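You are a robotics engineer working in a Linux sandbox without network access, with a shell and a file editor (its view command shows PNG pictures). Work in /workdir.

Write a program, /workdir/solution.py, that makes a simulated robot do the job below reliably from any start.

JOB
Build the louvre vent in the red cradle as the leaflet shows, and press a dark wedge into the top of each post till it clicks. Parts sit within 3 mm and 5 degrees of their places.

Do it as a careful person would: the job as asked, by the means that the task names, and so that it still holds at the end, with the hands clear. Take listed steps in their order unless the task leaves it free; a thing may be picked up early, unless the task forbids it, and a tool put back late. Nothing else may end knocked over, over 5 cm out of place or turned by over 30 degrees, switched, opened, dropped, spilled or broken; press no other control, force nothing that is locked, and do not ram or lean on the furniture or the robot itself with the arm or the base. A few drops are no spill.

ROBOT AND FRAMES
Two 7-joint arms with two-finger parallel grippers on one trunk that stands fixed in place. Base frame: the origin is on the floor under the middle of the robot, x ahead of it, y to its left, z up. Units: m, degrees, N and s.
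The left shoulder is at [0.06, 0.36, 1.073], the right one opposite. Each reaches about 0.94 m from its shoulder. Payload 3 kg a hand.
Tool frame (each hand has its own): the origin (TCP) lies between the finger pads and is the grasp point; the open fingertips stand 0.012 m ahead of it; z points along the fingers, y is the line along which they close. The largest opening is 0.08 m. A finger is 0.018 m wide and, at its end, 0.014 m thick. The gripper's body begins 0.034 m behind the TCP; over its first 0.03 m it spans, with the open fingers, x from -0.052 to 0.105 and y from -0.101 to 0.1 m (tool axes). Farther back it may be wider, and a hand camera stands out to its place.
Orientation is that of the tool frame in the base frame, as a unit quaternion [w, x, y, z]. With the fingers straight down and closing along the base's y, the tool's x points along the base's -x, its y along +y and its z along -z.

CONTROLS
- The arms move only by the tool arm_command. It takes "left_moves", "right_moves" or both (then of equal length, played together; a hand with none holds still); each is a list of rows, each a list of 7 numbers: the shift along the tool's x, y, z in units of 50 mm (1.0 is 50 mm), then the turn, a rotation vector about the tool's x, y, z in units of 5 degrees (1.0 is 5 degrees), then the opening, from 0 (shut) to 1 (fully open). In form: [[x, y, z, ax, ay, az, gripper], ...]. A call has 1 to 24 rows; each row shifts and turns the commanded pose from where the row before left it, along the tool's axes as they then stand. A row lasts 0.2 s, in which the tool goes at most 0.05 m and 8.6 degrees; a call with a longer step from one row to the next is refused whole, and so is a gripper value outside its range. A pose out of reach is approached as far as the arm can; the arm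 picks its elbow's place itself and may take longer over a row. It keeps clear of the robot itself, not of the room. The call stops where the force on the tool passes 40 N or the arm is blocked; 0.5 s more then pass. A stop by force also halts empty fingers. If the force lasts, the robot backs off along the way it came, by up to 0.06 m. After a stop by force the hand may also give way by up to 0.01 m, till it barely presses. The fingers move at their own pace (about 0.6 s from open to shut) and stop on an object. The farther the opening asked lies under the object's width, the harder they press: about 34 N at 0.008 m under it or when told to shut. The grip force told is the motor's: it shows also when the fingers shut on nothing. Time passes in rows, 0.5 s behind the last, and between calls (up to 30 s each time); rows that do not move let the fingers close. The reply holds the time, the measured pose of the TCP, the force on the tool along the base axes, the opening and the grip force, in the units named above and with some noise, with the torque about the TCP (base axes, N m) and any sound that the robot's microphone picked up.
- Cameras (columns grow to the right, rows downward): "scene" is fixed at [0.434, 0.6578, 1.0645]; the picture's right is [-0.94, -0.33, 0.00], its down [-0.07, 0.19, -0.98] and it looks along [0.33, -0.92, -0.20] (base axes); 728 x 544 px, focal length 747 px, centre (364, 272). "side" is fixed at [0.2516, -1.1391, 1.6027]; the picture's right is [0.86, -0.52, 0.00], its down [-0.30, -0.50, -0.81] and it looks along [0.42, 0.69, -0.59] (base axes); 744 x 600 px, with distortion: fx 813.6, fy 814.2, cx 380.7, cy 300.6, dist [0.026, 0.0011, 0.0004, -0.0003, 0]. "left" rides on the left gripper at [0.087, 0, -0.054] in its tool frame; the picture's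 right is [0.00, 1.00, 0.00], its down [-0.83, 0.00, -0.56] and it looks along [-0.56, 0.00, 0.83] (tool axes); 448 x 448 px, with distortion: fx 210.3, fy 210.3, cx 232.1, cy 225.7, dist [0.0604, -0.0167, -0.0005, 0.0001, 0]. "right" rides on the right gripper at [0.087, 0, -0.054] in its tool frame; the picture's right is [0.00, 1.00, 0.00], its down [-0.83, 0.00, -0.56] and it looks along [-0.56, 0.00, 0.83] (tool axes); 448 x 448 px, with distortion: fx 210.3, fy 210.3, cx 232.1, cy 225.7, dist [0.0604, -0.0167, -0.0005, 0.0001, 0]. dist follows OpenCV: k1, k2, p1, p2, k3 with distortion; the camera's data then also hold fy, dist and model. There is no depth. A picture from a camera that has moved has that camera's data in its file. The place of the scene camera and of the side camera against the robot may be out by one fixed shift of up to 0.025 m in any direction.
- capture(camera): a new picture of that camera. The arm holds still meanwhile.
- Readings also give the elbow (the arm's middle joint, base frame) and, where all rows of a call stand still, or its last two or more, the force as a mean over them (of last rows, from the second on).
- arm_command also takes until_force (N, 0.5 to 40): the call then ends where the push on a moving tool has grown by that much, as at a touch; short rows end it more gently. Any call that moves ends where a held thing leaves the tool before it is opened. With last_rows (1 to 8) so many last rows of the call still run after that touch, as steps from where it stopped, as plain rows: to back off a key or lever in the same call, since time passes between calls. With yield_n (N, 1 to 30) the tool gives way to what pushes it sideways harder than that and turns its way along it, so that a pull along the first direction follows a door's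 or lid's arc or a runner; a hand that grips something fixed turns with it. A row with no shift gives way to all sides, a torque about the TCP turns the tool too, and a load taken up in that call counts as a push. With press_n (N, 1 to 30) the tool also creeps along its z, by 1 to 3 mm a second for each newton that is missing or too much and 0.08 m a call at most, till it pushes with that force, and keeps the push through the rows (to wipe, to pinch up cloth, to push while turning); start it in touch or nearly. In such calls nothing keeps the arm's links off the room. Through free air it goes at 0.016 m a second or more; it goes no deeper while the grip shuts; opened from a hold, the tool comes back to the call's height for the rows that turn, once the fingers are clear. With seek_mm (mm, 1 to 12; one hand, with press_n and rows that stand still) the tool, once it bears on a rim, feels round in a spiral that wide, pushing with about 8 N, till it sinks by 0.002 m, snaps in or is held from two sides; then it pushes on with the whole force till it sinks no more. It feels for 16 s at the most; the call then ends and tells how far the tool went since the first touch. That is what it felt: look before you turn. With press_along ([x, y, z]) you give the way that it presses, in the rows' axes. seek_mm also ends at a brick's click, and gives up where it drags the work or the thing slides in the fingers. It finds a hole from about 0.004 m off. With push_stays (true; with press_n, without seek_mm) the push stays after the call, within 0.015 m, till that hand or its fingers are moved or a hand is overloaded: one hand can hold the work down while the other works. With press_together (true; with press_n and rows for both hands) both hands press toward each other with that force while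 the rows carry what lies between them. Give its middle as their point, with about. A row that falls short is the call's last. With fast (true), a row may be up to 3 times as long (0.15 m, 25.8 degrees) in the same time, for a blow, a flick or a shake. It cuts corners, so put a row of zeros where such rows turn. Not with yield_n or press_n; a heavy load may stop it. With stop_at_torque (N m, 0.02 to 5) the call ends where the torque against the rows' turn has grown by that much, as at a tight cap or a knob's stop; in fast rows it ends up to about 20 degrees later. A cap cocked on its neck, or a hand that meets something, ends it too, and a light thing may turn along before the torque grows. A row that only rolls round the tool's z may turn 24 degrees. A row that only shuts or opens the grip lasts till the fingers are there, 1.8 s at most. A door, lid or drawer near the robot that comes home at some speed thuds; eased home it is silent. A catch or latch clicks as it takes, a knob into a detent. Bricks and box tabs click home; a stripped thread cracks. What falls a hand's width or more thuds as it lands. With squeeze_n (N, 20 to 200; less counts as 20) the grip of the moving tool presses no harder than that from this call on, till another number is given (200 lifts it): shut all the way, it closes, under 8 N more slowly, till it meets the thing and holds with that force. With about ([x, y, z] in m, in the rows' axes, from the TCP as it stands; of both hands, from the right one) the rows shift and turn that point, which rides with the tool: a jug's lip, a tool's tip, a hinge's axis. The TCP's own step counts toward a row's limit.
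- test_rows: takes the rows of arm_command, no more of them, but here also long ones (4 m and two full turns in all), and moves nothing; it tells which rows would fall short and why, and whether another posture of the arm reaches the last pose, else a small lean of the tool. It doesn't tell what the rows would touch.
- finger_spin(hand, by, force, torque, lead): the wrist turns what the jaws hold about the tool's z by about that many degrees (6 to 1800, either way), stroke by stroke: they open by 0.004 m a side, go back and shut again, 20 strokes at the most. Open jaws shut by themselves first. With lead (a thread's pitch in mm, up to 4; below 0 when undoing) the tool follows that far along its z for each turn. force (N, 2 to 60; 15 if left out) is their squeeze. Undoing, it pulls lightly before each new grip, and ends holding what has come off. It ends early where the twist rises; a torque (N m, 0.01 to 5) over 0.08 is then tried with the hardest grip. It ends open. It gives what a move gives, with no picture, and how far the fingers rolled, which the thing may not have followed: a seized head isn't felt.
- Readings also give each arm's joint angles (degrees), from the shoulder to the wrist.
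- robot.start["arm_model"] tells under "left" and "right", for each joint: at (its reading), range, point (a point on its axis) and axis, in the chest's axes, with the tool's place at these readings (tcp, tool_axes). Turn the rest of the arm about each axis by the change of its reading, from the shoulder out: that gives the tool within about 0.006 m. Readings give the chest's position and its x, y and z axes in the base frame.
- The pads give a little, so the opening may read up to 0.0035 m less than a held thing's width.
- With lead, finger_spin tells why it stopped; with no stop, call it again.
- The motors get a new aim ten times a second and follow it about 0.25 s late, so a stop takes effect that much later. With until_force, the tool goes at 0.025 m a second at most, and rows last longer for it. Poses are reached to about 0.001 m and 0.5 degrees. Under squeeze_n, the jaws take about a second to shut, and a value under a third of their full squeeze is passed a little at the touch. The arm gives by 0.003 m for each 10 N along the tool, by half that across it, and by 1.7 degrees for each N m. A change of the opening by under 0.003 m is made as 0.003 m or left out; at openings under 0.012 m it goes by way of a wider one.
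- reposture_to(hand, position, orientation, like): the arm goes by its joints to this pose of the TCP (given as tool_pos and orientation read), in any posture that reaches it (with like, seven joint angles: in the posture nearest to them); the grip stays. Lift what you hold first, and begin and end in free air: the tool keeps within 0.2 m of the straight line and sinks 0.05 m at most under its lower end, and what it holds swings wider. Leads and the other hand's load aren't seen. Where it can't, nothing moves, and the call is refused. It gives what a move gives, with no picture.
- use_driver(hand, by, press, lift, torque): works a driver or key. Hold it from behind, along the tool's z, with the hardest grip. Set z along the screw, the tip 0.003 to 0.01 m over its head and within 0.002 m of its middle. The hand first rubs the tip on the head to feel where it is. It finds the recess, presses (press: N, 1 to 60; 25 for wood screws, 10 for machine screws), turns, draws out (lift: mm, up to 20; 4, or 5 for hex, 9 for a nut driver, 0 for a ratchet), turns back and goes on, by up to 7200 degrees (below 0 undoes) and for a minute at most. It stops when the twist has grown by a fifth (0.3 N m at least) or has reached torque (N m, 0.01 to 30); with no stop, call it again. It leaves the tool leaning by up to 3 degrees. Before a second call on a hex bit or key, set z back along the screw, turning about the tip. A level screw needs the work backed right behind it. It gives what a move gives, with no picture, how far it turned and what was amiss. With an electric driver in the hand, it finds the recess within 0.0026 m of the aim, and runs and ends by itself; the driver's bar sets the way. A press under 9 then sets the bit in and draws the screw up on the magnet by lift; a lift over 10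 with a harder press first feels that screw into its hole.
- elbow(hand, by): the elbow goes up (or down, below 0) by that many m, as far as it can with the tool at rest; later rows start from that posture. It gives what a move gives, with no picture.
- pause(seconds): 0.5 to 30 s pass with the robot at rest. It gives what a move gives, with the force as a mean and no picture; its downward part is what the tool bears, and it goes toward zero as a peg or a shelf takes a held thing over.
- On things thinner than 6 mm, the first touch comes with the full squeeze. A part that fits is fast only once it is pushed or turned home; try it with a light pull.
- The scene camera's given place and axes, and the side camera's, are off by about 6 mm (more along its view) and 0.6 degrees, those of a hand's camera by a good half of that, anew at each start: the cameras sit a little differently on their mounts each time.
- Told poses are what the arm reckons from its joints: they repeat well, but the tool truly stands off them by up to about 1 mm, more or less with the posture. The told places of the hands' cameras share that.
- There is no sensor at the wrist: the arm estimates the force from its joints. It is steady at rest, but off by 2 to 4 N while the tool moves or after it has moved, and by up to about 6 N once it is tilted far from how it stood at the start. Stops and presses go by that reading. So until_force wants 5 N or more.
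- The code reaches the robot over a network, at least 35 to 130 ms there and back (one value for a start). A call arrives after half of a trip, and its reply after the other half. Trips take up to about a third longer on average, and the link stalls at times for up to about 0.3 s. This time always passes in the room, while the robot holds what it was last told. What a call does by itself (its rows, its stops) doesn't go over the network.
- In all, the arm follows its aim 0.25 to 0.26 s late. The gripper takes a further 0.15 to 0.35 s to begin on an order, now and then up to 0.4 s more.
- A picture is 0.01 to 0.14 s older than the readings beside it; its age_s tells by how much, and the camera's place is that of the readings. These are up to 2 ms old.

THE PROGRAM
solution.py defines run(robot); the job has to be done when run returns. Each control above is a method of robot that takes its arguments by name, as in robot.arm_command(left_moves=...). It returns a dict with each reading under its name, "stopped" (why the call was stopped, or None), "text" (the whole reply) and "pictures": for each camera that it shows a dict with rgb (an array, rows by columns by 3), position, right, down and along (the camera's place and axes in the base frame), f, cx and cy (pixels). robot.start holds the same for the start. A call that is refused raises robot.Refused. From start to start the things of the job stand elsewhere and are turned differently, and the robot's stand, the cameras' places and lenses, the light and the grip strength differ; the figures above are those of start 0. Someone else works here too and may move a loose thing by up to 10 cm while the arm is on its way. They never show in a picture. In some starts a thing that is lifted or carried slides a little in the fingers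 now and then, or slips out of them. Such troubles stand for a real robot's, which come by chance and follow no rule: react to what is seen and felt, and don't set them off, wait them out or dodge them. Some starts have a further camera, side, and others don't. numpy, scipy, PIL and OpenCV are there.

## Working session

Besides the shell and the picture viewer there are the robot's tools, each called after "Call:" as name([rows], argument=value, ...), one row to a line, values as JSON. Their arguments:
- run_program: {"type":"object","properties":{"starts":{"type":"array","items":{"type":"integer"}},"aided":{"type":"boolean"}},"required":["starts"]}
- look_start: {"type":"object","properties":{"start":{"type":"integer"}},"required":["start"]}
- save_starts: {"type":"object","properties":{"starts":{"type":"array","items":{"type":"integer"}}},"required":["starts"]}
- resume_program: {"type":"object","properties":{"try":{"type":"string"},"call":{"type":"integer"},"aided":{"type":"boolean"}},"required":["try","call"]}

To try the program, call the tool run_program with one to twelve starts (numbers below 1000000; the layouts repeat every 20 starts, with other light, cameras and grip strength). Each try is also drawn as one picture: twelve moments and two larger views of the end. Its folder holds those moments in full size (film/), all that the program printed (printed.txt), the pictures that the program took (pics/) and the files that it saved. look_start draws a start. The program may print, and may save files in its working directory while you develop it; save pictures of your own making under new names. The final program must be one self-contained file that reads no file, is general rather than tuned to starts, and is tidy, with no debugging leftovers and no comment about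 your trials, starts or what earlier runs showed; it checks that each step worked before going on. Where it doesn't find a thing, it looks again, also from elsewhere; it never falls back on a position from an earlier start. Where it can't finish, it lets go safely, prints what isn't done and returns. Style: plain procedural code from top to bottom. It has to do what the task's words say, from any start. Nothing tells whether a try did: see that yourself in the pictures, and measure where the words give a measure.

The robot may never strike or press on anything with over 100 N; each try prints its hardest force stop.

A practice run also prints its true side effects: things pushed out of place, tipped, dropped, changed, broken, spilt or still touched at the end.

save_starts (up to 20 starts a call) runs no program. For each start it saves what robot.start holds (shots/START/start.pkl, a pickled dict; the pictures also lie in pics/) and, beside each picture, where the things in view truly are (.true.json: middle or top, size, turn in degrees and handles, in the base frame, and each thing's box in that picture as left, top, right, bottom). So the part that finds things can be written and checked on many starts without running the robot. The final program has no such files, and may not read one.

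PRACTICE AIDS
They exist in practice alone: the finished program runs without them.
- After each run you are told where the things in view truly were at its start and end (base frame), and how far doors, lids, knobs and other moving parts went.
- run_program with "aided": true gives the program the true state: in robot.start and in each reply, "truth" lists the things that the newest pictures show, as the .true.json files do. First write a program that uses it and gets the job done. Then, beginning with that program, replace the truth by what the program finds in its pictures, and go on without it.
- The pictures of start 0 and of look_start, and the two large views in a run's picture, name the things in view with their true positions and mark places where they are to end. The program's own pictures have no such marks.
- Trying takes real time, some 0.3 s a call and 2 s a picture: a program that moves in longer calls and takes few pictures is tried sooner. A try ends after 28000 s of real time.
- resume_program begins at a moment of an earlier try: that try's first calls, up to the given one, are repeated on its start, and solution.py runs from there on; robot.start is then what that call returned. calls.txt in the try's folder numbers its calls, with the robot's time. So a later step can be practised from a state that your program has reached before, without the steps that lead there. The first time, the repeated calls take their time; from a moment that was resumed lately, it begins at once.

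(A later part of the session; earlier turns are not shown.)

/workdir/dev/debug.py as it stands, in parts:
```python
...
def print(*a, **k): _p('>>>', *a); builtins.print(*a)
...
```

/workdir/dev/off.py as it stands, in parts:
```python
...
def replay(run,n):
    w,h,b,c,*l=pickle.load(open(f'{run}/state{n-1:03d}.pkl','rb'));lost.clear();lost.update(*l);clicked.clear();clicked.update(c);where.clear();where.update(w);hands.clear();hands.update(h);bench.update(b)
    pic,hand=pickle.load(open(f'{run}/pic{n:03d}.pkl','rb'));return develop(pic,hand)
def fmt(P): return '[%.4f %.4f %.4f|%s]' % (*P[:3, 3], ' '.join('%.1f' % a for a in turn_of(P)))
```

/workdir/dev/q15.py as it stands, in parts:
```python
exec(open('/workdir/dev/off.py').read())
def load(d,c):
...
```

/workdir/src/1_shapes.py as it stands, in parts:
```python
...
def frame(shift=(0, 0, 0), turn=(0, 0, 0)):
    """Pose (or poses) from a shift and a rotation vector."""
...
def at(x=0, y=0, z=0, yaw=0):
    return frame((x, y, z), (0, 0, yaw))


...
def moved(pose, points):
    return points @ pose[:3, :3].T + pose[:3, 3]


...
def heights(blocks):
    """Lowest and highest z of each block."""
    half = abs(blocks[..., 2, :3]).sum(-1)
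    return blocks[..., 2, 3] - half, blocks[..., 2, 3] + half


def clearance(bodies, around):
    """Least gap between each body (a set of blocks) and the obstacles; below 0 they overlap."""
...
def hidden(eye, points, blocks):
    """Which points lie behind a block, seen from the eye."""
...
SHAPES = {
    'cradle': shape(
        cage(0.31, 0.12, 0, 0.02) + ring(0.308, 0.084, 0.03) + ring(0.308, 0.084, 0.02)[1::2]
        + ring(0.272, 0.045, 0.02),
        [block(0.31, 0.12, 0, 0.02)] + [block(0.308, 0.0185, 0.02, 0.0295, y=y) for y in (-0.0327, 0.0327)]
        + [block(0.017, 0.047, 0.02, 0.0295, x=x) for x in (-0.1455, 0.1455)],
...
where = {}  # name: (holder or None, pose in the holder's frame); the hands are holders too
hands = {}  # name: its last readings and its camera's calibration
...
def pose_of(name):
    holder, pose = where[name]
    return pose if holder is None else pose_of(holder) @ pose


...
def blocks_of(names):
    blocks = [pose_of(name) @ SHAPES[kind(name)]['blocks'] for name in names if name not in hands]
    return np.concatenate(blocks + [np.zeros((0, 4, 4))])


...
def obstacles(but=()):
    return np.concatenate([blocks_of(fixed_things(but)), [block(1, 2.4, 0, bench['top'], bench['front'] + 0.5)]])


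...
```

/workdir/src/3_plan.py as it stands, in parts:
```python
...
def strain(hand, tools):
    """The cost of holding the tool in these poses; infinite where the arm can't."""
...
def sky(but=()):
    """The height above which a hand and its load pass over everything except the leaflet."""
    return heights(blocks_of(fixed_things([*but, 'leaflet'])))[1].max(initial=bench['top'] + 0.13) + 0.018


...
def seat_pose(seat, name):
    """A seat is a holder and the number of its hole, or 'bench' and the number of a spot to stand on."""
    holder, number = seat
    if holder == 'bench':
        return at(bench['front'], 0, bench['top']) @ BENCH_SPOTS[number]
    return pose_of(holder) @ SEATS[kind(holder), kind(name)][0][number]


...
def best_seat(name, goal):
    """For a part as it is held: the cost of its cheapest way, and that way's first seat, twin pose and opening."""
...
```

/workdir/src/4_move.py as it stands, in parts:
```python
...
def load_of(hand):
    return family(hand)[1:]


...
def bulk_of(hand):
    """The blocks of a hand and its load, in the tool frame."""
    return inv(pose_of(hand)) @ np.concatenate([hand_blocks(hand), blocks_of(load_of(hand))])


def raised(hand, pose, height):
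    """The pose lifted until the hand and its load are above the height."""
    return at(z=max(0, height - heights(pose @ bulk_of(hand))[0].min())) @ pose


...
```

```bash
cd /workdir && for d in runs/04[0-6]_* runs/03[5-8]_*; do [ -f $d/log.txt ] || continue; awk -v d=$d '/^INSERT.* rail \(/{n=$4; s=1; c=""; next} s==1&&/travel/{t=$0} s==1&&/look/{s=2;next} s==2&&/fit cradle/{c=c" "$3" "$6" "$8$9$10$11} s==2&&/travel|follow/{s=3; printf "%s %s |%s|", d, n, c; next} s==3&&/fit cradle/{printf "  then %s %s %s %s\n",$3,$8,$9,$10; s=0} s==3&&/follow/{printf "\n"; s=0}' $d/log.txt; done | cut -c6-130 | head -70; cat dev/off.py
```

```text
040_start348 bottom | 0.79 L1271) [-2.2-2.-0.4]mm|  then 0.95 [ 1.9 1.2
040_start348 top | 0.74 L2629) [-2.9-0.5-0.4]mm|
041_start348 bottom | 0.82 L1246) [1.2-1.8-0.8]|  then 0.86 [ 1.5 1.1
041_start348 top | 0.77 L2208) [-1.6-1.70.2]mm|
041_start355 bottom | 0.83 L1227) [-0.71.60.2]mm|  then 0.95 [ 0.5 -1.
041_start355 top | 0.78 L2026) [-0.80.1-0.2]mm|
041_start358 bottom | 0.76 L829) [-2.70.-0.3]mm|
041_start368 bottom | 0.90 L1291) [-2.1-3.2-1.1]mm|  then 0.96 [ 0.2 -0.4
041_start368 top | 0.75 L2144) [-0.20.60.5]mm|
041_start388 bottom | 0.79 L1309) [-3.90.10.1]mm|  then 0.81 [-0.4 -1.1 0.2]
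041_start388 top | 0.71 L2270) [0.92.60.7]mm|
046_start363 bottom ||  then 0.73 [-8. 1.2 -1.1]
046_start363 bottom | 0.84 L1290) [13.-0.6-0.6]mm|  then 0.94 [ 0.5 2.
046_start363 top ||
046_start365 bottom ||  then 0.96 [ 1. -0.8
046_start365 top ||
046_start370 bottom ||  then 0.78 [-1.3 0.1 -1.4]
046_start370 top ||
046_start371 bottom | 0.90 L1207) [4.4-1.0.2]|  then 0.83 [-0.6 1.6 0.4]
046_start371 top | 0.81 L2370) [2.2-1.1-0.1]|
046_start372 bottom | 0.83 L1303) [-0.9-0.2-0.6]mm|  then 0.96 [ 1.8 0.9
046_start372 top | 0.72 L2989) [-0.4-0.6-0.5]mm|
046_start373 bottom ||  then 0.93 [-1.5 0.8 0.4]
046_start373 top ||
046_start375 bottom | 0.83 L1351) [0.51.0.9]mm|  then 0.95 [ 1.1 -1.8
046_start375 top | 0.80 L2257) [-0.70.41.5]mm|
046_start377 bottom | 0.83 L1288) [0.3-1.1-0.8]|  then 0.96 [-1.9 -2.9 -0.5]
046_start377 top | 0.70 L2756) [-2.42.0.4]mm|
046_start378 bottom | 0.90 L1181) [3.4-1.3-0.7]|  then 0.93 [-0.2 1.7 -0.7]
046_start378 top | 0.80 L2357) [0.40.-0.8]|
046_start398 bottom | 0.87 L1211) [0.43.71.]|  then 0.71 [ 0.2 -2.1
046_start398 top | 0.79 L2496) [-0.10.-0.4]mm|
035_start320 bottom ||  then 0.91 [ 0.6 -0.1
035_start323 bottom ||  then 0.95 [ 0.4 -1.2
035_start324 bottom ||  then 0.91 [ 0.8 -1.9
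035_start325 bottom ||  then 0.96 [ 1.3 1.2
035_start328 bottom | 0.83 L1299) [1.60.70.2]mm|  then 0.96 [-0. 0. 0.4]
035_start331 bottom | 0.89 L1241) [2.21.0.2]mm|  then 0.69 [-0.5 0.2 0.2]
035_start332 bottom | 0.81 L1305) [-0.7-4.6-1.3]mm|  then 0.94 [-0.7 -3. -0.8]
035_start335 bottom | 0.84 L1306) [3.70.6-0.4]|  then 0.89 [-1. 0. -0.5]
035_start336 bottom ||  then 0.95 [-0.2 -0.4 -1.6]
035_start338 bottom | 0.89 L1168) [-3.51.10.1]mm|  then 0.77 [ 0.5 -3.6
036_start323 top ||
"""offline helpers"""
import pickle,sys,time,glob,json
for _f in sorted(glob.glob('/workdir/src/[1-9]_*.py')): exec(compile(open(_f).read(),_f,'exec'))
np.set_printoptions(precision=2,suppress=True,linewidth=200)
def setup(st):
    where.clear()
    for h in('left','right'):
        q=st[h+'_orientation'];T=frame(st[h+'_tool_pos']);T[:3,:3]=Rotation.from_quat(q[1:]+q[:1]).as_matrix()
        where[h]=None,T;hands[h]=dict(opening=st[h+'_opening'],mount=np.eye(4),green=np.zeros(3),shoulder=np.array([.06,.36 if h=='left' else -.36,1.073]))
NAMES={'red vent cradle':'cradle','dark bottom rail':'bottom rail','light top rail':'top rail','pale slat':'slat','tenoned post':'post','dark wedge':'wedge','slat rack':'rack'}
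def truth_of(s):
    T={}
    for k in(s%20,s%20+100):
        for f in glob.glob(f'/workdir/shots/{k}/pics/*.true.json'):
            for t in json.load(open(f))['things']: T[(t['name'],tuple(np.round(t['centre'],2)))]=t
    out=[]
    for t in T.values():
        if not any(t['name']==u['name'] and norm(np.subtract(t['centre'],u['centre']))<.015 for u in out): out.append(t)
    return out
def world_from(things,flip=0):
    lying=[]
    for t in things:
        k=NAMES.get(t['name']) or ('leaflet' if 'leaflet' in t['name'] else None)
        if k in('cradle','rack','bottom rail','top rail'): where[k]=None,at(*t['centre'][:2],t['centre'][2]-t['size'][2]/2,t['yaw'])
        if k=='leaflet': where[k]=None,at(*t['centre'][:2],.74,t['yaw'])@at(y=-.0965)
        if k=='post' and t['tilt']>20: lying.append(t)
    for k in('slat','post','wedge'):
        for i,seat in enumerate(SEATS['rack',k][0]):
            P=pose_of('rack')@seat
            if k!='post' or any(t['name']=='tenoned post' and t['tilt']<20 and norm(P[:2,3]-t['centre'][:2])<.02 for t in things): where[f'{k} {i+1}']='rack',seat
    return lying
def overlay(v,names,sc=2):
    im=np.uint8(np.clip(np.maximum(v['light'],0)**(1/2.2),0,255))[...,::-1];im=cv2.resize(im,None,fx=sc,fy=sc,interpolation=cv2.INTER_CUBIC)
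    names=[n for n in names if n not in hands]
    if names:
        marks,n,l=outline(v,model_of(names),np.eye(4));ok=v['distance'][(direction_of(n),*cells(v,pixels(v,marks)))]<1.2
        for p,o in zip(pixels(v,marks).T,ok): cv2.circle(im,tuple(np.round((p+.5)*sc-.5).astype(int)),0 if sc<3 else 1,(0,255,255) if o else (255,0,255),-1)
    return im
def replay(run,n):
    w,h,b,c,*l=pickle.load(open(f'{run}/state{n-1:03d}.pkl','rb'));lost.clear();lost.update(*l);clicked.clear();clicked.update(c);where.clear();where.update(w);hands.clear();hands.update(h);bench.update(b)
    pic,hand=pickle.load(open(f'{run}/pic{n:03d}.pkl','rb'));return develop(pic,hand)
def fmt(P): return '[%.4f %.4f %.4f|%s]' % (*P[:3, 3], ' '.join('%.1f' % a for a in turn_of(P)))
```

```bash
cd /workdir && cat src/3_plan.py | sed -n 1,140p; ls runs/046_start363 | grep state | head -20 | tr '\n' ' '
```

```text
# ---------------------------------------------------------------- choosing grips and routes

DOWN = np.diag([-1.0, 1, -1, 1])
FULL_STRETCH = 0.712  # from the shoulder to the wrist
SYMMETRY = np.array([at(), at(yaw=180)])
PRECARIOUS = 40  # the cost of standing a part on the bench between two grips
BINDING = 90  # that of leaving a post in the rail, which can hang on its tenon when it is lifted again
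BENCH_SPOTS = [at(x, y) for x in (0.05, 0.09, 0.14, 0.20, 0.26) for y in (0, 0.05, -0.05, 0.1, -0.1)]  # from its edge


def grips(yaw, width, points, leans, cost):
    """Grips as (tool pose in the part's frame, width, cost). A lean below 0 lowers the hand's camera."""
    return [(at(*point) @ at(yaw=yaw + flip) @ DOWN @ frame(turn=(0, lean, 0)), width,
             cost + (point[0] / 0.04) ** 2 + (lean / (20 if lean > 0 else 28)) ** 2)
            for point in points for flip in (0, 180) for lean in leans]


def side_grips(yaw, width, places, leans):
    """Grips across a part, with the fingertips just short of its middle plane."""
    return [(at(z=z, yaw=yaw + flip) @ DOWN @ frame(turn=(0, lean, 0))
             @ at(z=-0.013 - 0.009 * abs(np.tan(np.radians(lean - 90)))),
             width, 2 * (lean > 0) + ((abs(lean) - 90) / 20) ** 2 + ((z - places[0]) / 0.025) ** 2)
            for z in places for flip in (0, 180) for lean in leans]


def tumbled_grips(name, thickness):
    """Grips on a rail that lies on one of its edges or upside down."""
    on_edge = grips(0, thickness, [(x, 0, 0.018) for x in (-0.05, 0, 0.05)], (-8, 0, 15, 30), 0)
    upturned = grips(0, 0.044, [(x, 0, thickness + 0.001) for x in (-0.04, 0, 0.04)], (15, 28, 40), 0)
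    turns = frame((0, 0, thickness / 2), [(90, 0, 0), (-90, 0, 0)])
    return ([(turn @ pose, *rest) for pose, *rest in on_edge for turn in turns]
            + [(END_OVER_END[name] @ pose, *rest) for pose, *rest in upturned])


LEANS = (-44, -36, -28, -20, -12, 0, 12, 20, 28, 36)
ALONG_RAIL = (-0.06, -0.04, -0.02, 0, 0.02, 0.04, 0.06)

# Grips from above, with which a part can be seated.
GRIPS = {
    'bottom rail': grips(0, 0.044, [(x, 0, 0.026) for x in ALONG_RAIL], (-8, 0), 0)
    + grips(0, 0.044, [(x, 0, 0.029) for x in ALONG_RAIL], (15, 30, 40), 0),
    'top rail': grips(0, 0.044, [(x, 0, 0.018) for x in ALONG_RAIL], (-8, 0), 0)
    + grips(0, 0.044, [(x, 0, 0.021) for x in ALONG_RAIL], (-8, 0, 15, 30, 40), 0.5),
    'slat': grips(90, 0.04, [(0, 0, 0.104)], LEANS, 0) + grips(0, 0.006, [(0, 0, 0.105)], LEANS, 0.5),
    'post': grips(0, 0.044, [(0, 0, 0.094)], LEANS, 0) + grips(0, 0.022, [(0, 0, 0.115)], LEANS, 0.5)
    + grips(90, 0.014, [(0, 0, 0.115)], LEANS, 0.7),
    'wedge': grips(0, 0.02, [(0, 0, 0.032)], LEANS + (44, 52), 0) + grips(90, 0.0066, [(0, 0, 0.032)], LEANS, 25),
}

# Grips on a part that does not stand upright; it is then held upright for the other hand to take.
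SIDE_LEANS = (-45, -60, -75, -90, -105, -120, 75, 90, 105, 120, 135)
SIDE_GRIPS = {
    'slat': side_grips(90, 0.04, (0.045, 0.06, 0.025, 0.008), SIDE_LEANS)
    + side_grips(0, 0.006, (0.045, 0.06, 0.025, 0.008), SIDE_LEANS),
    'post': side_grips(0, 0.044, (0.05, 0.03), SIDE_LEANS) + side_grips(90, 0.026, (0.05, 0.03), SIDE_LEANS),
    'wedge': side_grips(0, 0.02, (0.008,), SIDE_LEANS[2:]) + side_grips(90, 0.0045, (0.008,), SIDE_LEANS[2:]),
    'bottom rail': tumbled_grips('bottom rail', 0.026),
    'top rail': tumbled_grips('top rail', 0.02),
}


def posture(hand, tools):
    """With the elbow up: the arm's stretch, the bend of its wrist and the roll of its last joint."""
    z = tools[..., :3, 2]
    line = tools[..., :3, 3] - 0.207 * z - hands[hand]['shoulder']
    forearm = line
    for _ in range(3):
        offset = unit(forearm - z * dot(forearm, z))
        stretch = norm(line - 0.088 * offset, axis=-1, keepdims=True)
        ahead = unit(line - 0.088 * offset)
        droop = np.arccos(np.clip((stretch ** 2 + 0.0476) / (0.7856 * stretch), -1, 1)) + 0.211
        forearm = ahead * np.cos(droop) - unit((0, 0, 1) - ahead * ahead[..., 2:]) * np.sin(droop)
    roll = np.degrees(np.arctan2(dot(offset, tools[..., :3, 1]), -dot(offset, tools[..., :3, 0])))
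    roll = ((-roll if hand == 'left' else roll) + 225) % 360 - 225
    return stretch[..., 0], np.degrees(np.arccos(np.clip(dot(forearm, z), -1, 1)))[..., 0], roll[..., 0]


def strain(hand, tools):
    """The cost of holding the tool in these poses; infinite where the arm can't."""
    stretch, bend, roll = posture(hand, tools)
    cost = (np.maximum(stretch - 0.69, 0) / 0.02) ** 2 + (np.maximum(35 - bend, 0) / 15) ** 2 + 0.3 * (roll / 180) ** 2
    cost += (np.maximum(abs(roll + 45) - 135, 0) / 12) ** 2
    able = (stretch < FULL_STRETCH) & (stretch > 0.3) & (bend > 12) & (bend < 150) & (abs(roll + 45) < 157)
    return np.where(able, cost, np.inf)


def sky(but=()):
    """The height above which a hand and its load pass over everything except the leaflet."""
    return heights(blocks_of(fixed_things([*but, 'leaflet'])))[1].max(initial=bench['top'] + 0.13) + 0.018


def rate(hand, name, part, choices, around):
    """For a part in this pose: the cost of each grip, and how wide the fingers can open there."""
    tools = part @ np.array([grip[0] for grip in choices])
    rise = max(0, sky([name]) - heights(part @ SHAPES[kind(name)]['blocks'])[0].min())
    cost = np.maximum(strain(hand, tools), strain(hand, at(z=rise) @ tools)) + [grip[2] for grip in choices]
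    cost[tools[:, 2, 2] > -0.6] = np.inf
    for pose in [pose for failed, pose in setbacks if failed == hand]:
        cost += 8 * ((norm((tools - pose)[:, :3, 3], axis=1) < 0.015) & (norm(turn_of(inv(pose) @ tools), axis=1) < 10))
    openings = np.zeros(len(tools))
    able = np.nonzero(np.isfinite(cost))[0]
    if len(able):
        spares = np.array([0.011, 0.006, 0.003])
        wide = np.array([choices[i][1] for i in able])[:, None] + 2 * spares
        fingers = np.array([tools[i] @ FINGERS[round(opening * 1000)] for i, row in zip(able, wide) for opening in row])
        tight = crowding(clearance(fingers, around), 0.002).reshape(-1, 3) + 0.002 / spares
        cost[able] += tight.min(1) + crowding(clearance(tools[able, None] @ HAND_BLOCKS, around) - 0.002, 0.005)
        openings[able] = np.minimum(wide[np.arange(len(able)), tight.argmin(1)], 0.08)
    return cost, openings


def crowding(gap, scale):
    return np.where(gap > 0.0003, scale / np.maximum(gap, 0.0003), np.inf)


def seat_pose(seat, name):
    """A seat is a holder and the number of its hole, or 'bench' and the number of a spot to stand on."""
    holder, number = seat
    if holder == 'bench':
        return at(bench['front'], 0, bench['top']) @ BENCH_SPOTS[number]
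    return pose_of(holder) @ SEATS[kind(holder), kind(name)][0][number]


def occupant(seat, name):
    """The part of this one's kind that sits in the seat, if any."""
    for other in family(seat[0]):
        if kind(other) == kind(name) and norm(pose_of(other)[:2, 3] - seat_pose(seat, name)[:2, 3]) < 0.012:
            return other


def free_seats(name):
    holders = [holder for holder in where if (kind(holder), kind(name)) in SEATS and root_of(holder) in FIXTURES]
    seats = [(holder, i) for holder in holders for i in range(len(SEATS[kind(holder), kind(name)][0]))]
    return [seat for seat in seats if occupant(seat, name) is None]


def free_spots(name):
    spots = [('bench', i) for i in range(len(BENCH_SPOTS))]
state001.pkl state003.pkl state006.pkl state008.pkl state010.pkl state013.pkl state015.pkl state021.pkl state023.pkl state026.pkl state028.pkl state031.pkl state033.pkl state036.pkl state042.pkl state044.pkl state046.pkl state049.pkl state052.pkl state058.pkl 
```

```bash
cd /workdir && cat dev/debug.py dev/conf.py | cut -c1-220
```

```text
# ================= development only
import os, pickle, time, copy, traceback
_log = open('log.txt', 'w') if os.path.basename(os.getcwd()) != 'workdir' else None
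import builtins
def _p(*a): builtins.print(*a, file=_log, flush=True)
def print(*a, **k): _p('>>>', *a); builtins.print(*a)
_S = {'n': 0, 't': 0, 'call': 0}
def _fmt(P): return '[%.4f %.4f %.4f|%s]' % (*P[:3, 3], ' '.join('%.1f' % a for a in turn_of(P)))
def _wrap(name, after=None, before=None):
    f = globals()[name]
    def g(*a, **k):
        if before: before(*a, **k)
        r = f(*a, **k)
        if after: after(r, *a, **k)
        return r
    globals()[name] = g
def _overlay(v, sc=2):
    im = np.uint8(np.clip(np.maximum(v['light'],0)**(1/2.2), 0, 255))[..., ::-1]
    im = cv2.resize(im, None, fx=sc, fy=sc, interpolation=cv2.INTER_CUBIC)
    names = [n for n in where if n not in hands]
    if names:
        marks, n, l = outline(v, model_of(names), np.eye(4)); ok = v['distance'][(direction_of(n), *cells(v, pixels(v, marks)))] < 1.2
        for p, o in zip(pixels(v, marks).T, ok): cv2.circle(im, tuple(np.round((p + .5) * sc - .5).astype(int)), 1, (0, 255, 255) if o else (255, 0, 255), -1)
    return im
def _flush():
    if _S.get('view') is not None:
        cv2.imwrite('v%03d.jpg' % _S['vn'], _overlay(_S['view']), [cv2.IMWRITE_JPEG_QUALITY, 88]); _S['view'] = None
class _Robot:
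    def __init__(self, r): self.r = r; self.start = r.start; self.Refused = r.Refused
    def drop(self, k):
        hand, left = _S['drop']; rows = k.get(hand + '_moves')
        if rows is None or not load_of(hand): return None
        if 'until_force' in k or 'press_n' in k: _S['drop'] = None; return None
        if left >= len(rows): _S['drop'] = hand, left - len(rows); return None
        _S['drop'] = None; wide = min(1, (hands[hand]['width'] + .008) / .08)
        r = self.r.arm_command(**{hand + '_moves': rows[:left] + [[0] * 6 + [wide]] * 4})
        r = self.r.arm_command(**{hand + '_moves': [[0] * 7]}); _p('>>> TESTDROP', load_of(hand), r[hand + '_tool_pos'])
        return r
    def __getattr__(self, n):
        def call(**k):
            if n != 'test_rows': _flush()
            _S['call'] += 1
            pickle.dump((where, hands, bench, clicked, lost), open('state%03d.pkl' % (_S['call'] - 1), 'wb')) if n == 'capture' else None
            r = self.drop(k) if n == 'arm_command' and _S.get('drop') else None
            if r is None: r = getattr(self.r, n)(**k)
            _S['t'] = r.get('t', _S['t']); _S['reply'] = r
            if r.get('heard'): _p('      HEARD', r['heard'])
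            if n == 'capture':
                _S['pic'] = {a: b for a, b in r['pictures'][k['camera']].items()}
                if r.get('truth') is not None: pickle.dump(r['truth'], open('truth%03d.pkl' % _S['call'], 'wb'))
            return r
        return call
def _look(v, robot, hand):
    _S['view'] = v; _S['vn'] = _S['call']; _p('   look', _S['call'], hand, 't=%.0f' % _S['t'], 'faint %.0f' % v['faint'])
    pickle.dump((_S['pic'], hand), open('pic%03d.pkl' % _S['call'], 'wb'))
_wrap('look', _look)
def _bf0(view, name, *a): _S['before'] = pose_of(name)
def _bf(r, view, name, pivot, spreads):
    if _S.get('quiet'): return
    pivot = np.broadcast_to(pivot, (len(spreads), 4, 4))[0]
    D = inv(pivot) @ pose_of(name) @ inv(_S['before']) @ pivot; m = model_of(shown(name)); e, l, _ = edge_support(view, m, np.eye(4))
    _p('     fit %-11s %.2f (e%.2f c%.2f L%d) d %s mm %s deg' % (name, r, e, colour_support(view, m, np.eye(4)), l, np.round(D[:3, 3] * 1e3, 1), np.round(turn_of(D), 1)))
_wrap('best_fit', _bf, _bf0)
_wrap('discover', lambda r, view, name, *a: (_S.update(quiet=0), _p('     discover', name, view['hand'], '%.2f' % r[0], _fmt(r[1]))), lambda *a: _S.update(quiet=1))
_wrap('locate', lambda r, view, name, *a: _p('     locate', name, '%.2f' % r[0], r[1][0]))
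_wrap('find', None, lambda robot, name, *a, **k: _p('FIND', _S['call'], name))
def _weu0(view, name): _S['z0'] = pose_of(name)[:3, 2]; _S['shares'] = []
_wrap('edge_support', lambda r, *a: _S.get('shares', []).append(round(float(r[0]), 2)))
_wrap('which_end_up', lambda r, view, name: _S['shares'] and _p('     end_up', _S['shares'], round(end_for_end[name], 2), 'FLIP' if pose_of(name)[:3, 2] @ _S['z0'] < 0 else ''), _weu0)
def _follow(r, robot, hand, poses, **k):
    if r['stopped'] or 'until_force' in k or miss(pose_of(hand), poses[-1])[0] > .002:
        _p('    follow', _S['call'], hand, 'err', np.round((pose_of(hand) - poses[-1])[:3, 3] * 1e3, 1), np.round(turn_of(pose_of(hand) @ inv(poses[-1])), 1), 'F', hands[hand]['force'], 'o', hands[hand]['opening'], 'TOUC
_wrap('follow', _follow)
_wrap('travel', lambda r, robot, hand, goal, *a: _p('    travel', _S['call'], hand, np.round(goal[:3, 3], 3), 'q', _S['reply'][hand + '_joint angles'], 'est', np.round(posture(hand, pose_of(hand)), 3)))
_wrap('pick', None, lambda robot, name, hand, grip: _p('PICK', _S['call'], 't=%.0f' % _S['t'], name, hand, 'w%.0f lean %.0f x%.0f' % (grip[1] * 1e3, np.degrees(np.arctan2(grip[0][2, 0], -grip[0][2, 2])), grip[0][0, 3] * 
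_wrap('confirm', lambda r, *a: _p('     confirm %.2f' % r, _fmt(pose_of(a[1]))))
_wrap('set_down', None, lambda robot, name: _p('SETDOWN', name))
_wrap('insert', None, lambda robot, name, seat, *a: _p('INSERT', _S['call'], 't=%.0f' % _S['t'], name, seat))
_wrap('feel', lambda r, robot, hand, *a: _p('    feel', np.round((pose_of(hand) - _S['f0'])[:3, 3] * 1e3, 1), 'F', hands[hand]['force'], (r['stopped'] or '').split(': ', 1)[-1][:60]), lambda robot, hand, *a: _S.update(f0
_wrap('set_fingers', lambda r, robot, hand, a: _p('    fingers', hand, a, '->', hands[hand]['opening'], r[hand + '_gripper_force'], hands[hand]['force']))
_wrap('calibrate', lambda r, v: _p('     calibrate', r, _fmt(hands[v['hand']]['mount']), hands[v['hand']]['green']))
_wrap('front_edge', lambda r, v: _p('     front %.3f' % r))
def _arm(r, robot, hand, a):
    if a == 0 and _S.get('picking') and _S['drops'] < MAXDROPS and _S['rng'].random() < DROP.get(kind(_S['picking']), 0):
        _S['drop'] = hand, int(_S['rng'].integers(*DROPROWS)); _S['drops'] += 1
_wrap('set_fingers', _arm)
_wrap('pick', None, lambda robot, name, *a: _S.update(picking=name))
_wrap('drag', None, lambda robot, name, hand, a, b: _p('SLIDE', _S['call'], name, hand, _fmt(a), _fmt(b)))
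_adv = advance
def advance(robot, name, goal):
    if name in FLIP:
        FLIP.remove(name); _p('>>> TESTFLIP', name)
        where[name] = None, pose_of(name) @ END_OVER_END[name]
        for _ in range(4):
            if where[name][0] is None: _adv(robot, name, goal)
        giver = where[name][0]
        for _ in range(4):
            if where[name][0] == giver: _adv(robot, name, goal)
        if where[name][0] in hands: set_down(robot, name)
        _p('>>> TESTFLIP done')
    else: _adv(robot, name, goal)
_wrap('lifts_along', lambda r, robot, hand, rail: _p('LIFTCHECK', r, np.round(edge_support(_S['view'], model_of([rail]), np.eye(4))[:2], 2)))
def _nudge(robot, hand, rail):
    if NUDGE: follow(robot, hand, [pose_of(hand) @ at(y=NUDGE.pop(0))]); _p('>>> TESTNUDGE', hands[hand]['force'])
_wrap('lifts_along', None, _nudge)
_fill = fill
def fill(robot, *a):
    while FORCE:
        name, hand, width, lean = FORCE.pop(0)
        g = [g for g in GRIPS[kind(name)] if abs(g[1] - width) < 1e-4 and abs(np.degrees(np.arctan2(-(g[0][:3, :3].T @ (0, 0, 1))[0], -g[0][2, 2]))) - abs(lean) < 1]
        g = min(g, key=lambda g: miss(pose_of(name) @ g[0], pose_of(hand))[1])
        try: pick(robot, name, hand, g)
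        except Trouble as t: print(t); back_off(robot)
        for n in load_of(hand):
            seat = ('bottom rail', 0); cost, seat, twin, opening = best_seat(n, seat); insert(robot, n, seat, twin, True) and release(robot, n, seat, twin, opening)
    _fill(robot, *a)
def _resume(robot):
    w, h, b, c, l = pickle.load(open(RESUME, 'rb')); where.update(w); hands.update(h); bench.update({'front': FRONT, **b}); origins.extend(at(x, y, bench['top'], a) for x, y, a in ORIGINS); clicked.update(c); lost.update
if RESUME: survey = _resume
if STOP_AFTER: del STEPS[[p for h, p in STEPS].index(STOP_AFTER) + 1:]
_run = run
def run(robot):
    np.set_printoptions(suppress=True, linewidth=200); t = time.time()
    _S.update(drops=0, rng=np.random.default_rng(SEED + (0 if RESUME else int(robot.start['pictures']['left']['rgb'][::50, ::50].sum()))))
    try: _run(_Robot(robot))
    except Exception: print(traceback.format_exc())
    _flush()
    for n in where: _p('  END', n, where[n][0], _fmt(middle_of(n)) if n not in hands else '')
    _p('robot time %.0f real %.0f cpu %.0f calls %d' % (_S['t'], time.time() - t, time.process_time(), _S['call']))


DROP = {}
MAXDROPS = 2
DROPROWS = (3, 14)
SEED = 0
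FRONT = 0.605
ORIGINS = []
FLIP = []
FORCE = []
NUDGE = []
RESUME = None
STOP_AFTER = None
```

```bash
cd /workdir && cat > dev/q16.py <<'E'
exec(open('/workdir/dev/off.py').read())
run,n=sys.argv[1],int(sys.argv[2])
v=replay(run,n)
hand=v['hand'];name=load_of(hand)[0]
goal=('cradle',0) if name=='bottom rail' else ('bottom rail',0)
cost,seat,twin,op=best_seat(name,goal)
tool=seat_pose(seat,name)@twin@inv(where[name][1])
eye, bulk, around, cradle = hands[hand]['eye'], bulk_of(hand), obstacles(), pose_of('cradle')
marks = SHAPES['cradle']['marks']
ends = moved(cradle, np.concatenate([marks[marks[:, 0] > 0.12], marks[marks[:, 0] < -0.12]]))
print(name,hand,fmt(tool),'sky',sky(), 'leaflet',fmt(pose_of('leaflet')), heights(blocks_of(['leaflet'])))
R=[]
for yaw, x, y, z in itertools.product((0, 90, -90), (-0.04, 0, 0.04, 0.08), (0, -0.14, 0.14), (0, 0.05)):
    pose = cradle @ at(yaw=yaw) @ inv(cradle) @ tool
    pose = raised(hand, frame((pose @ (x, y, 0, 0))[:3] * (1, 1, 0)) @ pose, sky() + z)
    local = moved(inv(pose @ eye), ends)
    seen = abs(local[:, :2]).max(1) < 0.92 * local[:, 2]
    seen &= ~hidden((pose @ eye)[:3, 3], ends, np.concatenate([pose @ bulk, around]))
    shares = [end.mean() for end in np.array_split(seen, 2)]
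    worth = min(shares) + sum(shares) / 4 - abs(y) - 2 * z - abs(x) - 0.05 * strain(hand, pose)
    R.append((worth,yaw,x,y,z,shares,strain(hand,pose),clearance(pose @ bulk[None], around)[0]))
R.sort(key=lambda r:-r[0])
for r in R[:10]+[r for r in R if r[1] and not r[3]][:8]: print('%.2f'%r[0],r[1:5],np.round(r[5],2),'%.2f %.3f'%r[6:])
E
python3 dev/q16.py runs/046_start363 22; python3 dev/q16.py runs/046_start363 43 | head -6
```

```text
bottom rail right [0.7917 -0.1639 0.7849|43.5 174.7 -0.0] sky 0.8887893230642856 leaflet [0.9992 -0.1422 0.7430|-0.1 -0.0 -86.1] (array([0.74, 0.9 ]), array([0.9 , 1.01]))
-0.00 (0, 0, 0, 0) [0. 0.] 0.02 0.050
-0.00 (90, 0, 0, 0) [0. 0.] 0.02 0.050
-0.04 (0, 0.04, 0, 0) [0. 0.] 0.02 0.050
-0.04 (90, 0.04, 0, 0) [0. 0.] 0.02 0.050
-0.05 (90, -0.04, 0, 0) [0. 0.] 0.22 0.037
-0.06 (0, -0.04, 0, 0) [0. 0.] 0.31 0.050
-0.08 (0, 0.08, 0, 0) [0. 0.] 0.02 0.050
-0.08 (90, 0.08, 0, 0) [0. 0.] 0.02 0.050
-0.10 (0, 0, 0, 0.05) [0. 0.] 0.02 0.050
-0.10 (90, 0, 0, 0.05) [0. 0.] 0.02 0.050
-0.00 (90, 0, 0, 0) [0. 0.] 0.02 0.050
-0.04 (90, 0.04, 0, 0) [0. 0.] 0.02 0.050
-0.05 (90, -0.04, 0, 0) [0. 0.] 0.22 0.037
-0.08 (90, 0.08, 0, 0) [0. 0.] 0.02 0.050
-0.10 (90, 0, 0, 0.05) [0. 0.] 0.02 0.050
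-0.14 (90, 0.04, 0, 0.05) [0. 0.] 0.02 0.050
-0.17 (90, -0.04, 0, 0.05) [0. 0.] 0.52 0.050
-0.18 (90, 0.08, 0, 0.05) [0. 0.] 0.02 0.050
bottom rail right [0.7983 -0.1690 0.7798|-41.8 -169.9 -1.4] sky 0.8887893230642856 leaflet [0.9992 -0.1422 0.7430|-0.1 -0.0 -86.1] (array([0.74, 0.9 ]), array([0.9 , 1.01]))
-0.00 (0, 0, 0, 0) [0. 0.] 0.02 0.050
-0.00 (90, 0, 0, 0) [0. 0.] 0.02 0.050
-0.04 (0, 0.04, 0, 0) [0. 0.] 0.02 0.050
-0.04 (90, 0.04, 0, 0) [0. 0.] 0.02 0.050
-0.08 (0, 0.08, 0, 0) [0. 0.] 0.02 0.050
```

```bash
cd /workdir && grep -n -A14 "^def hidden" src/*.py | cut -c1-170; grep -n -A8 "^def obstacles" src/*.py| cut -c1-170; grep -n -A22 "^def outline" src/*.py| cut -c1-170; grep -n "'eye'" src/*.py | cut -c1-170
```

```text
src/1_shapes.py:89:def hidden(eye, points, blocks):
src/1_shapes.py-90-    """Which points lie behind a block, seen from the eye."""
src/1_shapes.py-91-    size = norm(blocks[:, :3, :3], axis=1)
src/1_shapes.py-92-    axes = blocks[:, :3, :3] / size[:, None]
src/1_shapes.py-93-    start = (eye - blocks[:, None, :3, 3]) @ axes
src/1_shapes.py-94-    ray = (points - eye) @ axes + 1e-12
src/1_shapes.py-95-    a, b = (-size[:, None] + 0.0003 - start) / ray, (size[:, None] - 0.0003 - start) / ray
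src/1_shapes.py-96-    enter, leave = np.minimum(a, b).max(2), np.maximum(a, b).min(2)
src/1_shapes.py-97-    return ((enter < leave) & (enter < 1) & (leave > 0)).any(0)
src/1_shapes.py-98-
src/1_shapes.py-99-
src/1_shapes.py-100-def borne(places, levels, blocks):
src/1_shapes.py-101-    """At which places (x, y) a block reaches higher than the level."""
src/1_shapes.py-102-    return hidden(ZENITH, np.c_[places, np.broadcast_to(levels, len(places))], blocks)
src/1_shapes.py-103-
src/1_shapes.py:301:def obstacles(but=()):
src/1_shapes.py-302-    return np.concatenate([blocks_of(fixed_things(but)), [block(1, 2.4, 0, bench['top'], bench['front'] + 0.5)]])
src/1_shapes.py-303-
src/1_shapes.py-304-
src/1_shapes.py-305-def hand_blocks(hand):
src/1_shapes.py-306-    return pose_of(hand) @ np.concatenate([FINGERS[max(0, round(hands[hand]['opening'] * 1000))], HAND_BLOCKS])
src/2_vision.py:78:def outline(view, model, shift):
src/2_vision.py-79-    """The visible marks of the shifted model, their normals in the picture and their lengths in pixels."""
src/2_vision.py-80-    marks, runs = moved(shift, model['marks']), model['runs'] @ shift[:3, :3].T
src/2_vision.py-81-    seen = in_sight(view, marks, screens_for(view, model, shift))
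src/2_vision.py-82-    along = (pixels(view, marks[seen] + runs[seen]) - pixels(view, marks[seen])).T
src/2_vision.py-83-    return marks[seen], unit(along[:, ::-1] * (1, -1)), np.minimum(norm(along, axis=1), 4)
src/2_vision.py-84-
src/2_vision.py-85-
src/2_vision.py-86-def direction_of(normals):
src/2_vision.py-87-    return np.round(np.arctan2(normals[..., 1], normals[..., 0]) * DIRECTIONS / np.pi).astype(int) % DIRECTIONS
src/2_vision.py-88-
src/2_vision.py-89-
src/2_vision.py-90-def likeness(tint, colour):
src/2_vision.py-91-    """From 0 to 1, how much tints look like the colour (or colours) with this number."""
src/2_vision.py-92-    middle, spread = np.array(list(COLOURS.values()))[colour].swapaxes(0, -2)
src/2_vision.py-93-    return np.exp(-0.5 * (((tint - middle) / spread) ** 2).sum(-1) / 2)
src/2_vision.py-94-
src/2_vision.py-95-
src/2_vision.py-96-def edge_support(view, model, shift):
src/2_vision.py-97-    """The share of the visible edges that the picture bears out; their length in pixels, and that across the rest."""
src/2_vision.py-98-    marks, normals, lengths = outline(view, model, shift)
src/2_vision.py-99-    backed = lengths * (view['distance'][(direction_of(normals), *cells(view, pixels(view, marks)))] < 1.2)
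src/2_vision.py-100-    return backed.sum() / (lengths.sum() + 10), lengths.sum(), np.linalg.eigvalsh(normals.T * backed @ normals)[0]
src/2_vision.py:35:    hands[hand]['eye'] = inv(pose_of(hand)) @ camera
src/5_track.py:142:    apart = [min(0.08, miss(pose @ DOWN @ hands[hand]['eye'], first['camera'])[0]) for hand, pose in places]
src/6_job.py:121:    eye, bulk, around, cradle = hands[hand]['eye'], bulk_of(hand), obstacles(), pose_of('cradle')
```

```bash
cd /workdir && cat src/1_shapes.py
```

```text
"""Build the louvre vent in the red cradle and wedge its posts.

Things are found by fitting their edges to pictures from the hand cameras. Each part is
carried from seat to seat, by way of a free seat or the other hand where one grip won't do.
Poses are 4 x 4 matrices, lengths are in metres and angles in degrees.
"""
import itertools
from operator import itemgetter

import cv2
import numpy as np
from numpy.linalg import inv, norm
from scipy.spatial.transform import Rotation


class Trouble(Exception):
    """A step did not work."""


# ---------------------------------------------------------------- geometry

ZENITH = np.array([0.8, 0, 50])


def frame(shift=(0, 0, 0), turn=(0, 0, 0)):
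    """Pose (or poses) from a shift and a rotation vector."""
    shift, turn = np.broadcast_arrays(np.asarray(shift, float), np.asarray(turn, float))
    pose = np.zeros(shift.shape[:-1] + (4, 4))
    pose[..., :3, :3] = Rotation.from_rotvec(np.radians(turn)).as_matrix()
    pose[..., :3, 3] = shift
    pose[..., 3, 3] = 1
    return pose


def at(x=0, y=0, z=0, yaw=0):
    return frame((x, y, z), (0, 0, yaw))


def turn_of(pose):
    return np.degrees(Rotation.from_matrix(pose[..., :3, :3]).as_rotvec())


def moved(pose, points):
    return points @ pose[:3, :3].T + pose[:3, 3]


def unit(vectors):
    return vectors / (norm(vectors, axis=-1, keepdims=True) + 1e-12)


def dot(a, b):
    return (a * b).sum(-1, keepdims=True)


def aimed(point, direction):
    """A pose at the point with its z along the direction."""
    pose = frame(point)
    pose[:3, :3] = Rotation.align_vectors([direction], [(0, 0, 1)])[0].as_matrix()
    return pose


def block(length, width, bottom, top, x=0, y=0):
    """A block is the matrix that maps the cube from -1 to 1 onto it."""
    return at(x, y, (bottom + top) / 2) @ np.diag([length / 2, width / 2, (top - bottom) / 2, 1])


def heights(blocks):
    """Lowest and highest z of each block."""
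    half = abs(blocks[..., 2, :3]).sum(-1)
    return blocks[..., 2, 3] - half, blocks[..., 2, 3] + half


def clearance(bodies, around):
    """Least gap between each body (a set of blocks) and the obstacles; below 0 they overlap."""
    least = np.full(len(bodies), 0.05)
    own, other = bodies[:, :, None], around[None, None]
    spans = abs(own[..., :3, :3]).sum(-1) + abs(other[..., :3, :3]).sum(-1)
    body, i, j = np.nonzero((abs(own[..., :3, 3] - other[..., :3, 3]) < spans + 0.05).all(-1))
    a, b = bodies[body, i], around[j]
    sides = np.concatenate([a[:, :3, :3], b[:, :3, :3]], 2)
    edges = unit(sides.transpose(0, 2, 1))
    crossed = np.cross(edges[:, :3, None], edges[:, None, 3:]).reshape(-1, 9, 3)
    axes = unit(np.concatenate([edges, crossed + 1e-6], 1))
    apart = abs(axes @ (a - b)[:, :3, 3:])[..., 0] - abs(axes @ sides).sum(-1)
    np.minimum.at(least, body, apart.max(1))
    return least


def hidden(eye, points, blocks):
    """Which points lie behind a block, seen from the eye."""
    size = norm(blocks[:, :3, :3], axis=1)
    axes = blocks[:, :3, :3] / size[:, None]
    start = (eye - blocks[:, None, :3, 3]) @ axes
    ray = (points - eye) @ axes + 1e-12
    a, b = (-size[:, None] + 0.0003 - start) / ray, (size[:, None] - 0.0003 - start) / ray
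    enter, leave = np.minimum(a, b).max(2), np.maximum(a, b).min(2)
    return ((enter < leave) & (enter < 1) & (leave > 0)).any(0)


def borne(places, levels, blocks):
    """At which places (x, y) a block reaches higher than the level."""
    return hidden(ZENITH, np.c_[places, np.broadcast_to(levels, len(places))], blocks)


# ---------------------------------------------------------------- the things of the job
# Each shape has its origin in the middle of its foot, with x along a rail.

CORNERS = np.array([[1, 1], [-1, 1], [-1, -1], [1, -1]]) / 2


def ring(length, width, z, pose=np.eye(4)):
    corners = moved(pose, np.c_[CORNERS * (length, width), [z] * 4])
    return [(corners[i], corners[i - 1]) for i in range(4)]


def uprights(length, width, bottom, top):
    return [((x, y, bottom), (x, y, top)) for x, y in CORNERS * (length, width)]


def cage(length, width, bottom, top):
    return ring(length, width, bottom) + ring(length, width, top) + uprights(length, width, bottom, top)


def marks_of(edges):
    """Closely spaced marks on the edges, and the run of edge that each stands for."""
    marks, runs = [], []
    for a, b in np.array(edges, float):
        count = max(1, round(norm(b - a) / 0.002))
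        marks += [a + (b - a) * (i + 0.5) / count for i in range(count)]
        runs += [(b - a) / count] * count
    return np.array(marks), np.array(runs)


def shape(edges, blocks, colours):
    """Marks on the edges, blocks for the bulk, and coloured spots on the blocks' faces."""
    marks, runs = marks_of(edges)
    spots, tints = [], []
    for body, colour in zip(blocks, colours):
        counts = np.clip(norm(body[:3, :3], axis=0) // 0.0025, 1, 6)
        for axis, side in itertools.product(range(3), (-1, 1)):
            grid = [[side] if k == axis else (np.arange(n) * 2 + 1) / n - 1 for k, n in enumerate(counts)]
            face = moved(body, np.array(list(itertools.product(*grid))))
            spots += list(face)
            tints += [list(COLOURS).index(colour)] * len(face)
    return {'marks': marks, 'runs': runs, 'blocks': np.array(blocks),
            'spots': np.array(spots), 'tints': np.array(tints)}


# Log red/green, log blue/green and log brightness, each less that of the bench's green; then their spreads.
COLOURS = {
    'red': ((1.00, 0.10, -0.20), (0.16, 0.07, 0.40)),
    'white': ((0.24, 0.12, 0.25), (0.06, 0.05, 0.40)),
    'grey': ((0.20, 0.16, -0.30), (0.05, 0.04, 0.40)),
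    'walnut': ((0.51, -0.03, -0.80), (0.08, 0.06, 0.33)),
    'brown': ((0.52, -0.05, -0.70), (0.08, 0.08, 0.62)),
    'beech': ((0.50, -0.05, -0.10), (0.06, 0.05, 0.38)),
    'pale': ((0.38, -0.08, -0.10), (0.05, 0.05, 0.40)),
}

PITCH = 0.034
SLOTS = [at(PITCH * i, yaw=45) for i in range(-2, 3)]
MORTISES = [at(-0.113), at(0.113)]
RACK_SLOTS = [at(0.044 * i, 0.04, yaw=45) for i in range(-2, 3)]
RACK_MORTISES = [at(-0.09, -0.04), at(0.09, -0.04)]
RACK_NOTCHES = [at(-0.025, -0.04), at(0.025, -0.04)]
LEAN = frame(turn=(-27, 0, 0))


def holes(length, width, z, poses):
    return [edge for pose in poses for edge in ring(length, width, z, pose)]


SHAPES = {
    'cradle': shape(
        cage(0.31, 0.12, 0, 0.02) + ring(0.308, 0.084, 0.03) + ring(0.308, 0.084, 0.02)[1::2]
        + ring(0.272, 0.045, 0.02),
        [block(0.31, 0.12, 0, 0.02)] + [block(0.308, 0.0185, 0.02, 0.0295, y=y) for y in (-0.0327, 0.0327)]
        + [block(0.017, 0.047, 0.02, 0.0295, x=x) for x in (-0.1455, 0.1455)],
        ['white'] + ['red'] * 4),
    'rack': shape(
        ring(0.236, 0.136, 0.029) + uprights(0.236, 0.136, 0.009, 0.029) + ring(0.24, 0.14, 0)
        + holes(0.0412, 0.007, 0.0285, RACK_SLOTS) + holes(0.0148, 0.0227, 0.0285, RACK_MORTISES)
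        + holes(0.0052, 0.021, 0.0285, RACK_NOTCHES),
        [block(0.236, 0.136, 0, 0.0285)], ['grey']),
    'bottom rail': shape(
        cage(0.27, 0.044, 0, 0.026) + holes(0.04, 0.0061, 0.0247, SLOTS) + holes(0.0144, 0.0218, 0.0247, MORTISES),
        [block(0.27, 0.044, 0, 0.0247)], ['walnut']),
    'top rail': shape(
        cage(0.27, 0.044, 0, 0.02) + holes(0.0406, 0.0066, 0.02, SLOTS) + holes(0.0144, 0.0224, 0.02, MORTISES)
        + holes(0.0406, 0.0066, 0, SLOTS) + holes(0.0144, 0.0224, 0, MORTISES),
        [block(0.27, 0.044, 0, 0.02)], ['beech']),
    'slat': shape(cage(0.04, 0.006, 0.0004, 0.1096), [block(0.04, 0.006, 0, 0.11)], ['pale']),
    'post': shape(
        cage(0.026, 0.044, 0.017, 0.097) + ring(0.0132, 0.0212, 0.0004) + uprights(0.014, 0.022, 0, 0.017)
        + ring(0.0132, 0.0212, 0.1206)[::2] + uprights(0.014, 0.022, 0.097, 0.121)
        + uprights(0.0044, 0.022, 0.107, 0.121),
        [block(0.026, 0.044, 0.017, 0.097), block(0.014, 0.022, 0, 0.12)], ['beech', 'beech']),
    'wedge': shape(
        ring(0.0066, 0.02, 0.032) + ring(0.0024, 0.02, 0)
        + [((x * 0.0024, y * 0.02, 0), (x * 0.0066, y * 0.02, 0.032)) for x, y in CORNERS],
        [block(0.0026, 0.02, 0, 0.016), block(0.0046, 0.02, 0.016, 0.032)], ['brown', 'brown']),
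    'leaflet': shape(
        np.delete(ring(0.42, 0.18, 0, LEAN @ at(z=0.09) @ frame(turn=(90, 0, 0))), 1, 0),
        [LEAN @ block(0.42, 0.002, 0, 0.18, y=0.001), LEAN @ block(0.42, 0.002, 0.18, 0.297, y=0.001)], ['white']),
}

# For a holder and a kind of part: the seats, and how deep the part goes in.
SEATS = {
    ('cradle', 'bottom rail'): ([at(z=0.02)], 0.010),
    ('bottom rail', 'slat'): ([at(z=0.010) @ hole for hole in SLOTS], 0.016),
    ('bottom rail', 'post'): ([at(z=0.009) @ hole for hole in MORTISES], 0.017),
    ('bottom rail', 'top rail'): ([at(z=0.106)], 0.024),
    ('top rail', 'wedge'): ([at(z=0.010) @ hole for hole in MORTISES], 0.014),
    ('rack', 'slat'): ([at(z=0.009) @ hole for hole in RACK_SLOTS], 0.020),
    ('rack', 'post'): ([at(z=0.012) @ hole for hole in RACK_MORTISES], 0.017),
    ('rack', 'wedge'): ([at(z=0.017) @ hole for hole in RACK_NOTCHES], 0.012),
}

# The ways in which a small part can lie loose or lean, and those in which a rail can come to lie.
RESTS = {'post': [(0, 90, 0), (90, 0, 0), (0, 0, 0), (0, 55, 0), (55, 0, 0), (0, 20, 0), (20, 0, 0)],
         'slat': [(90, 0, 0), (0, 90, 0), (65, 0, 0), (40, 0, 0), (15, 0, 0), (0, 55, 0), (0, 20, 0),
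                  (87.75, -23.5, 23.5), (80.9, -46.7, 46.7)],
         'wedge': [(0, 86.3, 0), (0, 0, 0), (0, 180, 0), (90, 0, 0), (0, 45, 0)]}
RAIL_RESTS = [(roll, 0, 0) for roll in (0, 45, 90, 135, 180)]
END_OVER_END = {part: frame((0, 0, height), (0, 180, 0)) for part, height in (
    ('slat', 0.11), ('post', 0.114), ('wedge', 0.032), ('bottom rail', 0.026), ('top rail', 0.02))}
LEVELS = (0, 0, 0.02, 0.0295, 0.0295, 0.046, 0.146)  # heights over the bench on which a loose part can come to rest
FIXTURES = ('cradle', 'rack', 'leaflet')  # these stand level on the bench

# Both fingers in the tool frame, for each opening in millimetres, and the rest of the hand.
FINGER = np.array([block(0.018, 0.014, -0.0065, 0.012, y=0.007), block(0.022, 0.022, -0.036, -0.023, y=0.015),
                   frame((0, 0.0175, -0.0145), (32, 0, 0)) @ block(0.02, 0.008, -0.012, 0.012)])
FINGERS = [np.concatenate([at(yaw=yaw) @ at(y=opening / 2000) @ FINGER for yaw in (0, 180)]) for opening in range(84)]
HAND_BLOCKS = np.array([
    block(0.05, 0.206, -0.06, -0.035), block(0.064, 0.206, -0.13, -0.06),
    block(0.028, 0.06, -0.10, -0.06, x=-0.042), block(0.12, 0.12, -0.27, -0.12),
    block(0.05, 0.02, -0.11, -0.06, x=0.055), block(0.048, 0.04, -0.088, -0.042, x=0.094)])
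WRIST = block(0.17, 0.17, -0.27, -0.108)  # with all that stands out from it

# The outlines of the black pads as a hand's camera sees them, with the fingers fully open.
PAD_EDGES = np.array([
    ((9.4, 41.0, 9.2), (9.4, 48.3, 9.2)), ((9.4, 48.8, -4.0), (9.4, 48.8, 8.2)), ((9.4, 53.6, -4.0), (9.4, 53.6, 8.2)),
    ((8.4, 48.8, -5.0), (-8.6, 48.5, -5.0)), ((-9.6, 41.5, -5.0), (-9.6, 48.3, -5.0))]) / 1000


# ---------------------------------------------------------------- where things are

where = {}  # name: (holder or None, pose in the holder's frame); the hands are holders too
hands = {}  # name: its last readings and its camera's calibration
bench = {'top': 0.74, 'doubt': 0.003, 'front': 0.5}
origins = []  # the places on the bench where the rails lay at first
lost = set()  # things that have to be looked for
end_for_end = {}  # parts that may have tumbled: the evidence so far that their top is where it is thought to be
setbacks = []  # (hand, tool pose) where a grip or an insertion failed
misfits = []  # the part of each insertion that failed
sounds = []  # all that the microphone has heard
clicked = set()  # wedges that were pressed home


def kind(name):
    return name.rstrip(' 12345')


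def pose_of(name):
    holder, pose = where[name]
    return pose if holder is None else pose_of(holder) @ pose


def root_of(name):
    holder = where[name][0]
    return name if holder is None else root_of(holder)


def family(name):
    """The thing and all that it holds."""
    return [name] + [member for other in where if where[other][0] == name for member in family(other)]


def known(but=()):
    return [name for name in where if name not in but and root_of(name) not in lost]


def put(name, holder, pose):
    where[name] = holder, pose if holder is None else inv(pose_of(holder)) @ pose


def middle_of(name):
    """The thing's own axes, set in the middle of its bulk."""
    return pose_of(name) @ frame(SHAPES[kind(name)]['marks'].mean(0))


def blocks_of(names):
    blocks = [pose_of(name) @ SHAPES[kind(name)]['blocks'] for name in names if name not in hands]
    return np.concatenate(blocks + [np.zeros((0, 4, 4))])


def fixed_things(but=()):
    return [name for name in known(but) if root_of(name) not in hands]


def obstacles(but=()):
    return np.concatenate([blocks_of(fixed_things(but)), [block(1, 2.4, 0, bench['top'], bench['front'] + 0.5)]])


def hand_blocks(hand):
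    return pose_of(hand) @ np.concatenate([FINGERS[max(0, round(hands[hand]['opening'] * 1000))], HAND_BLOCKS])
```

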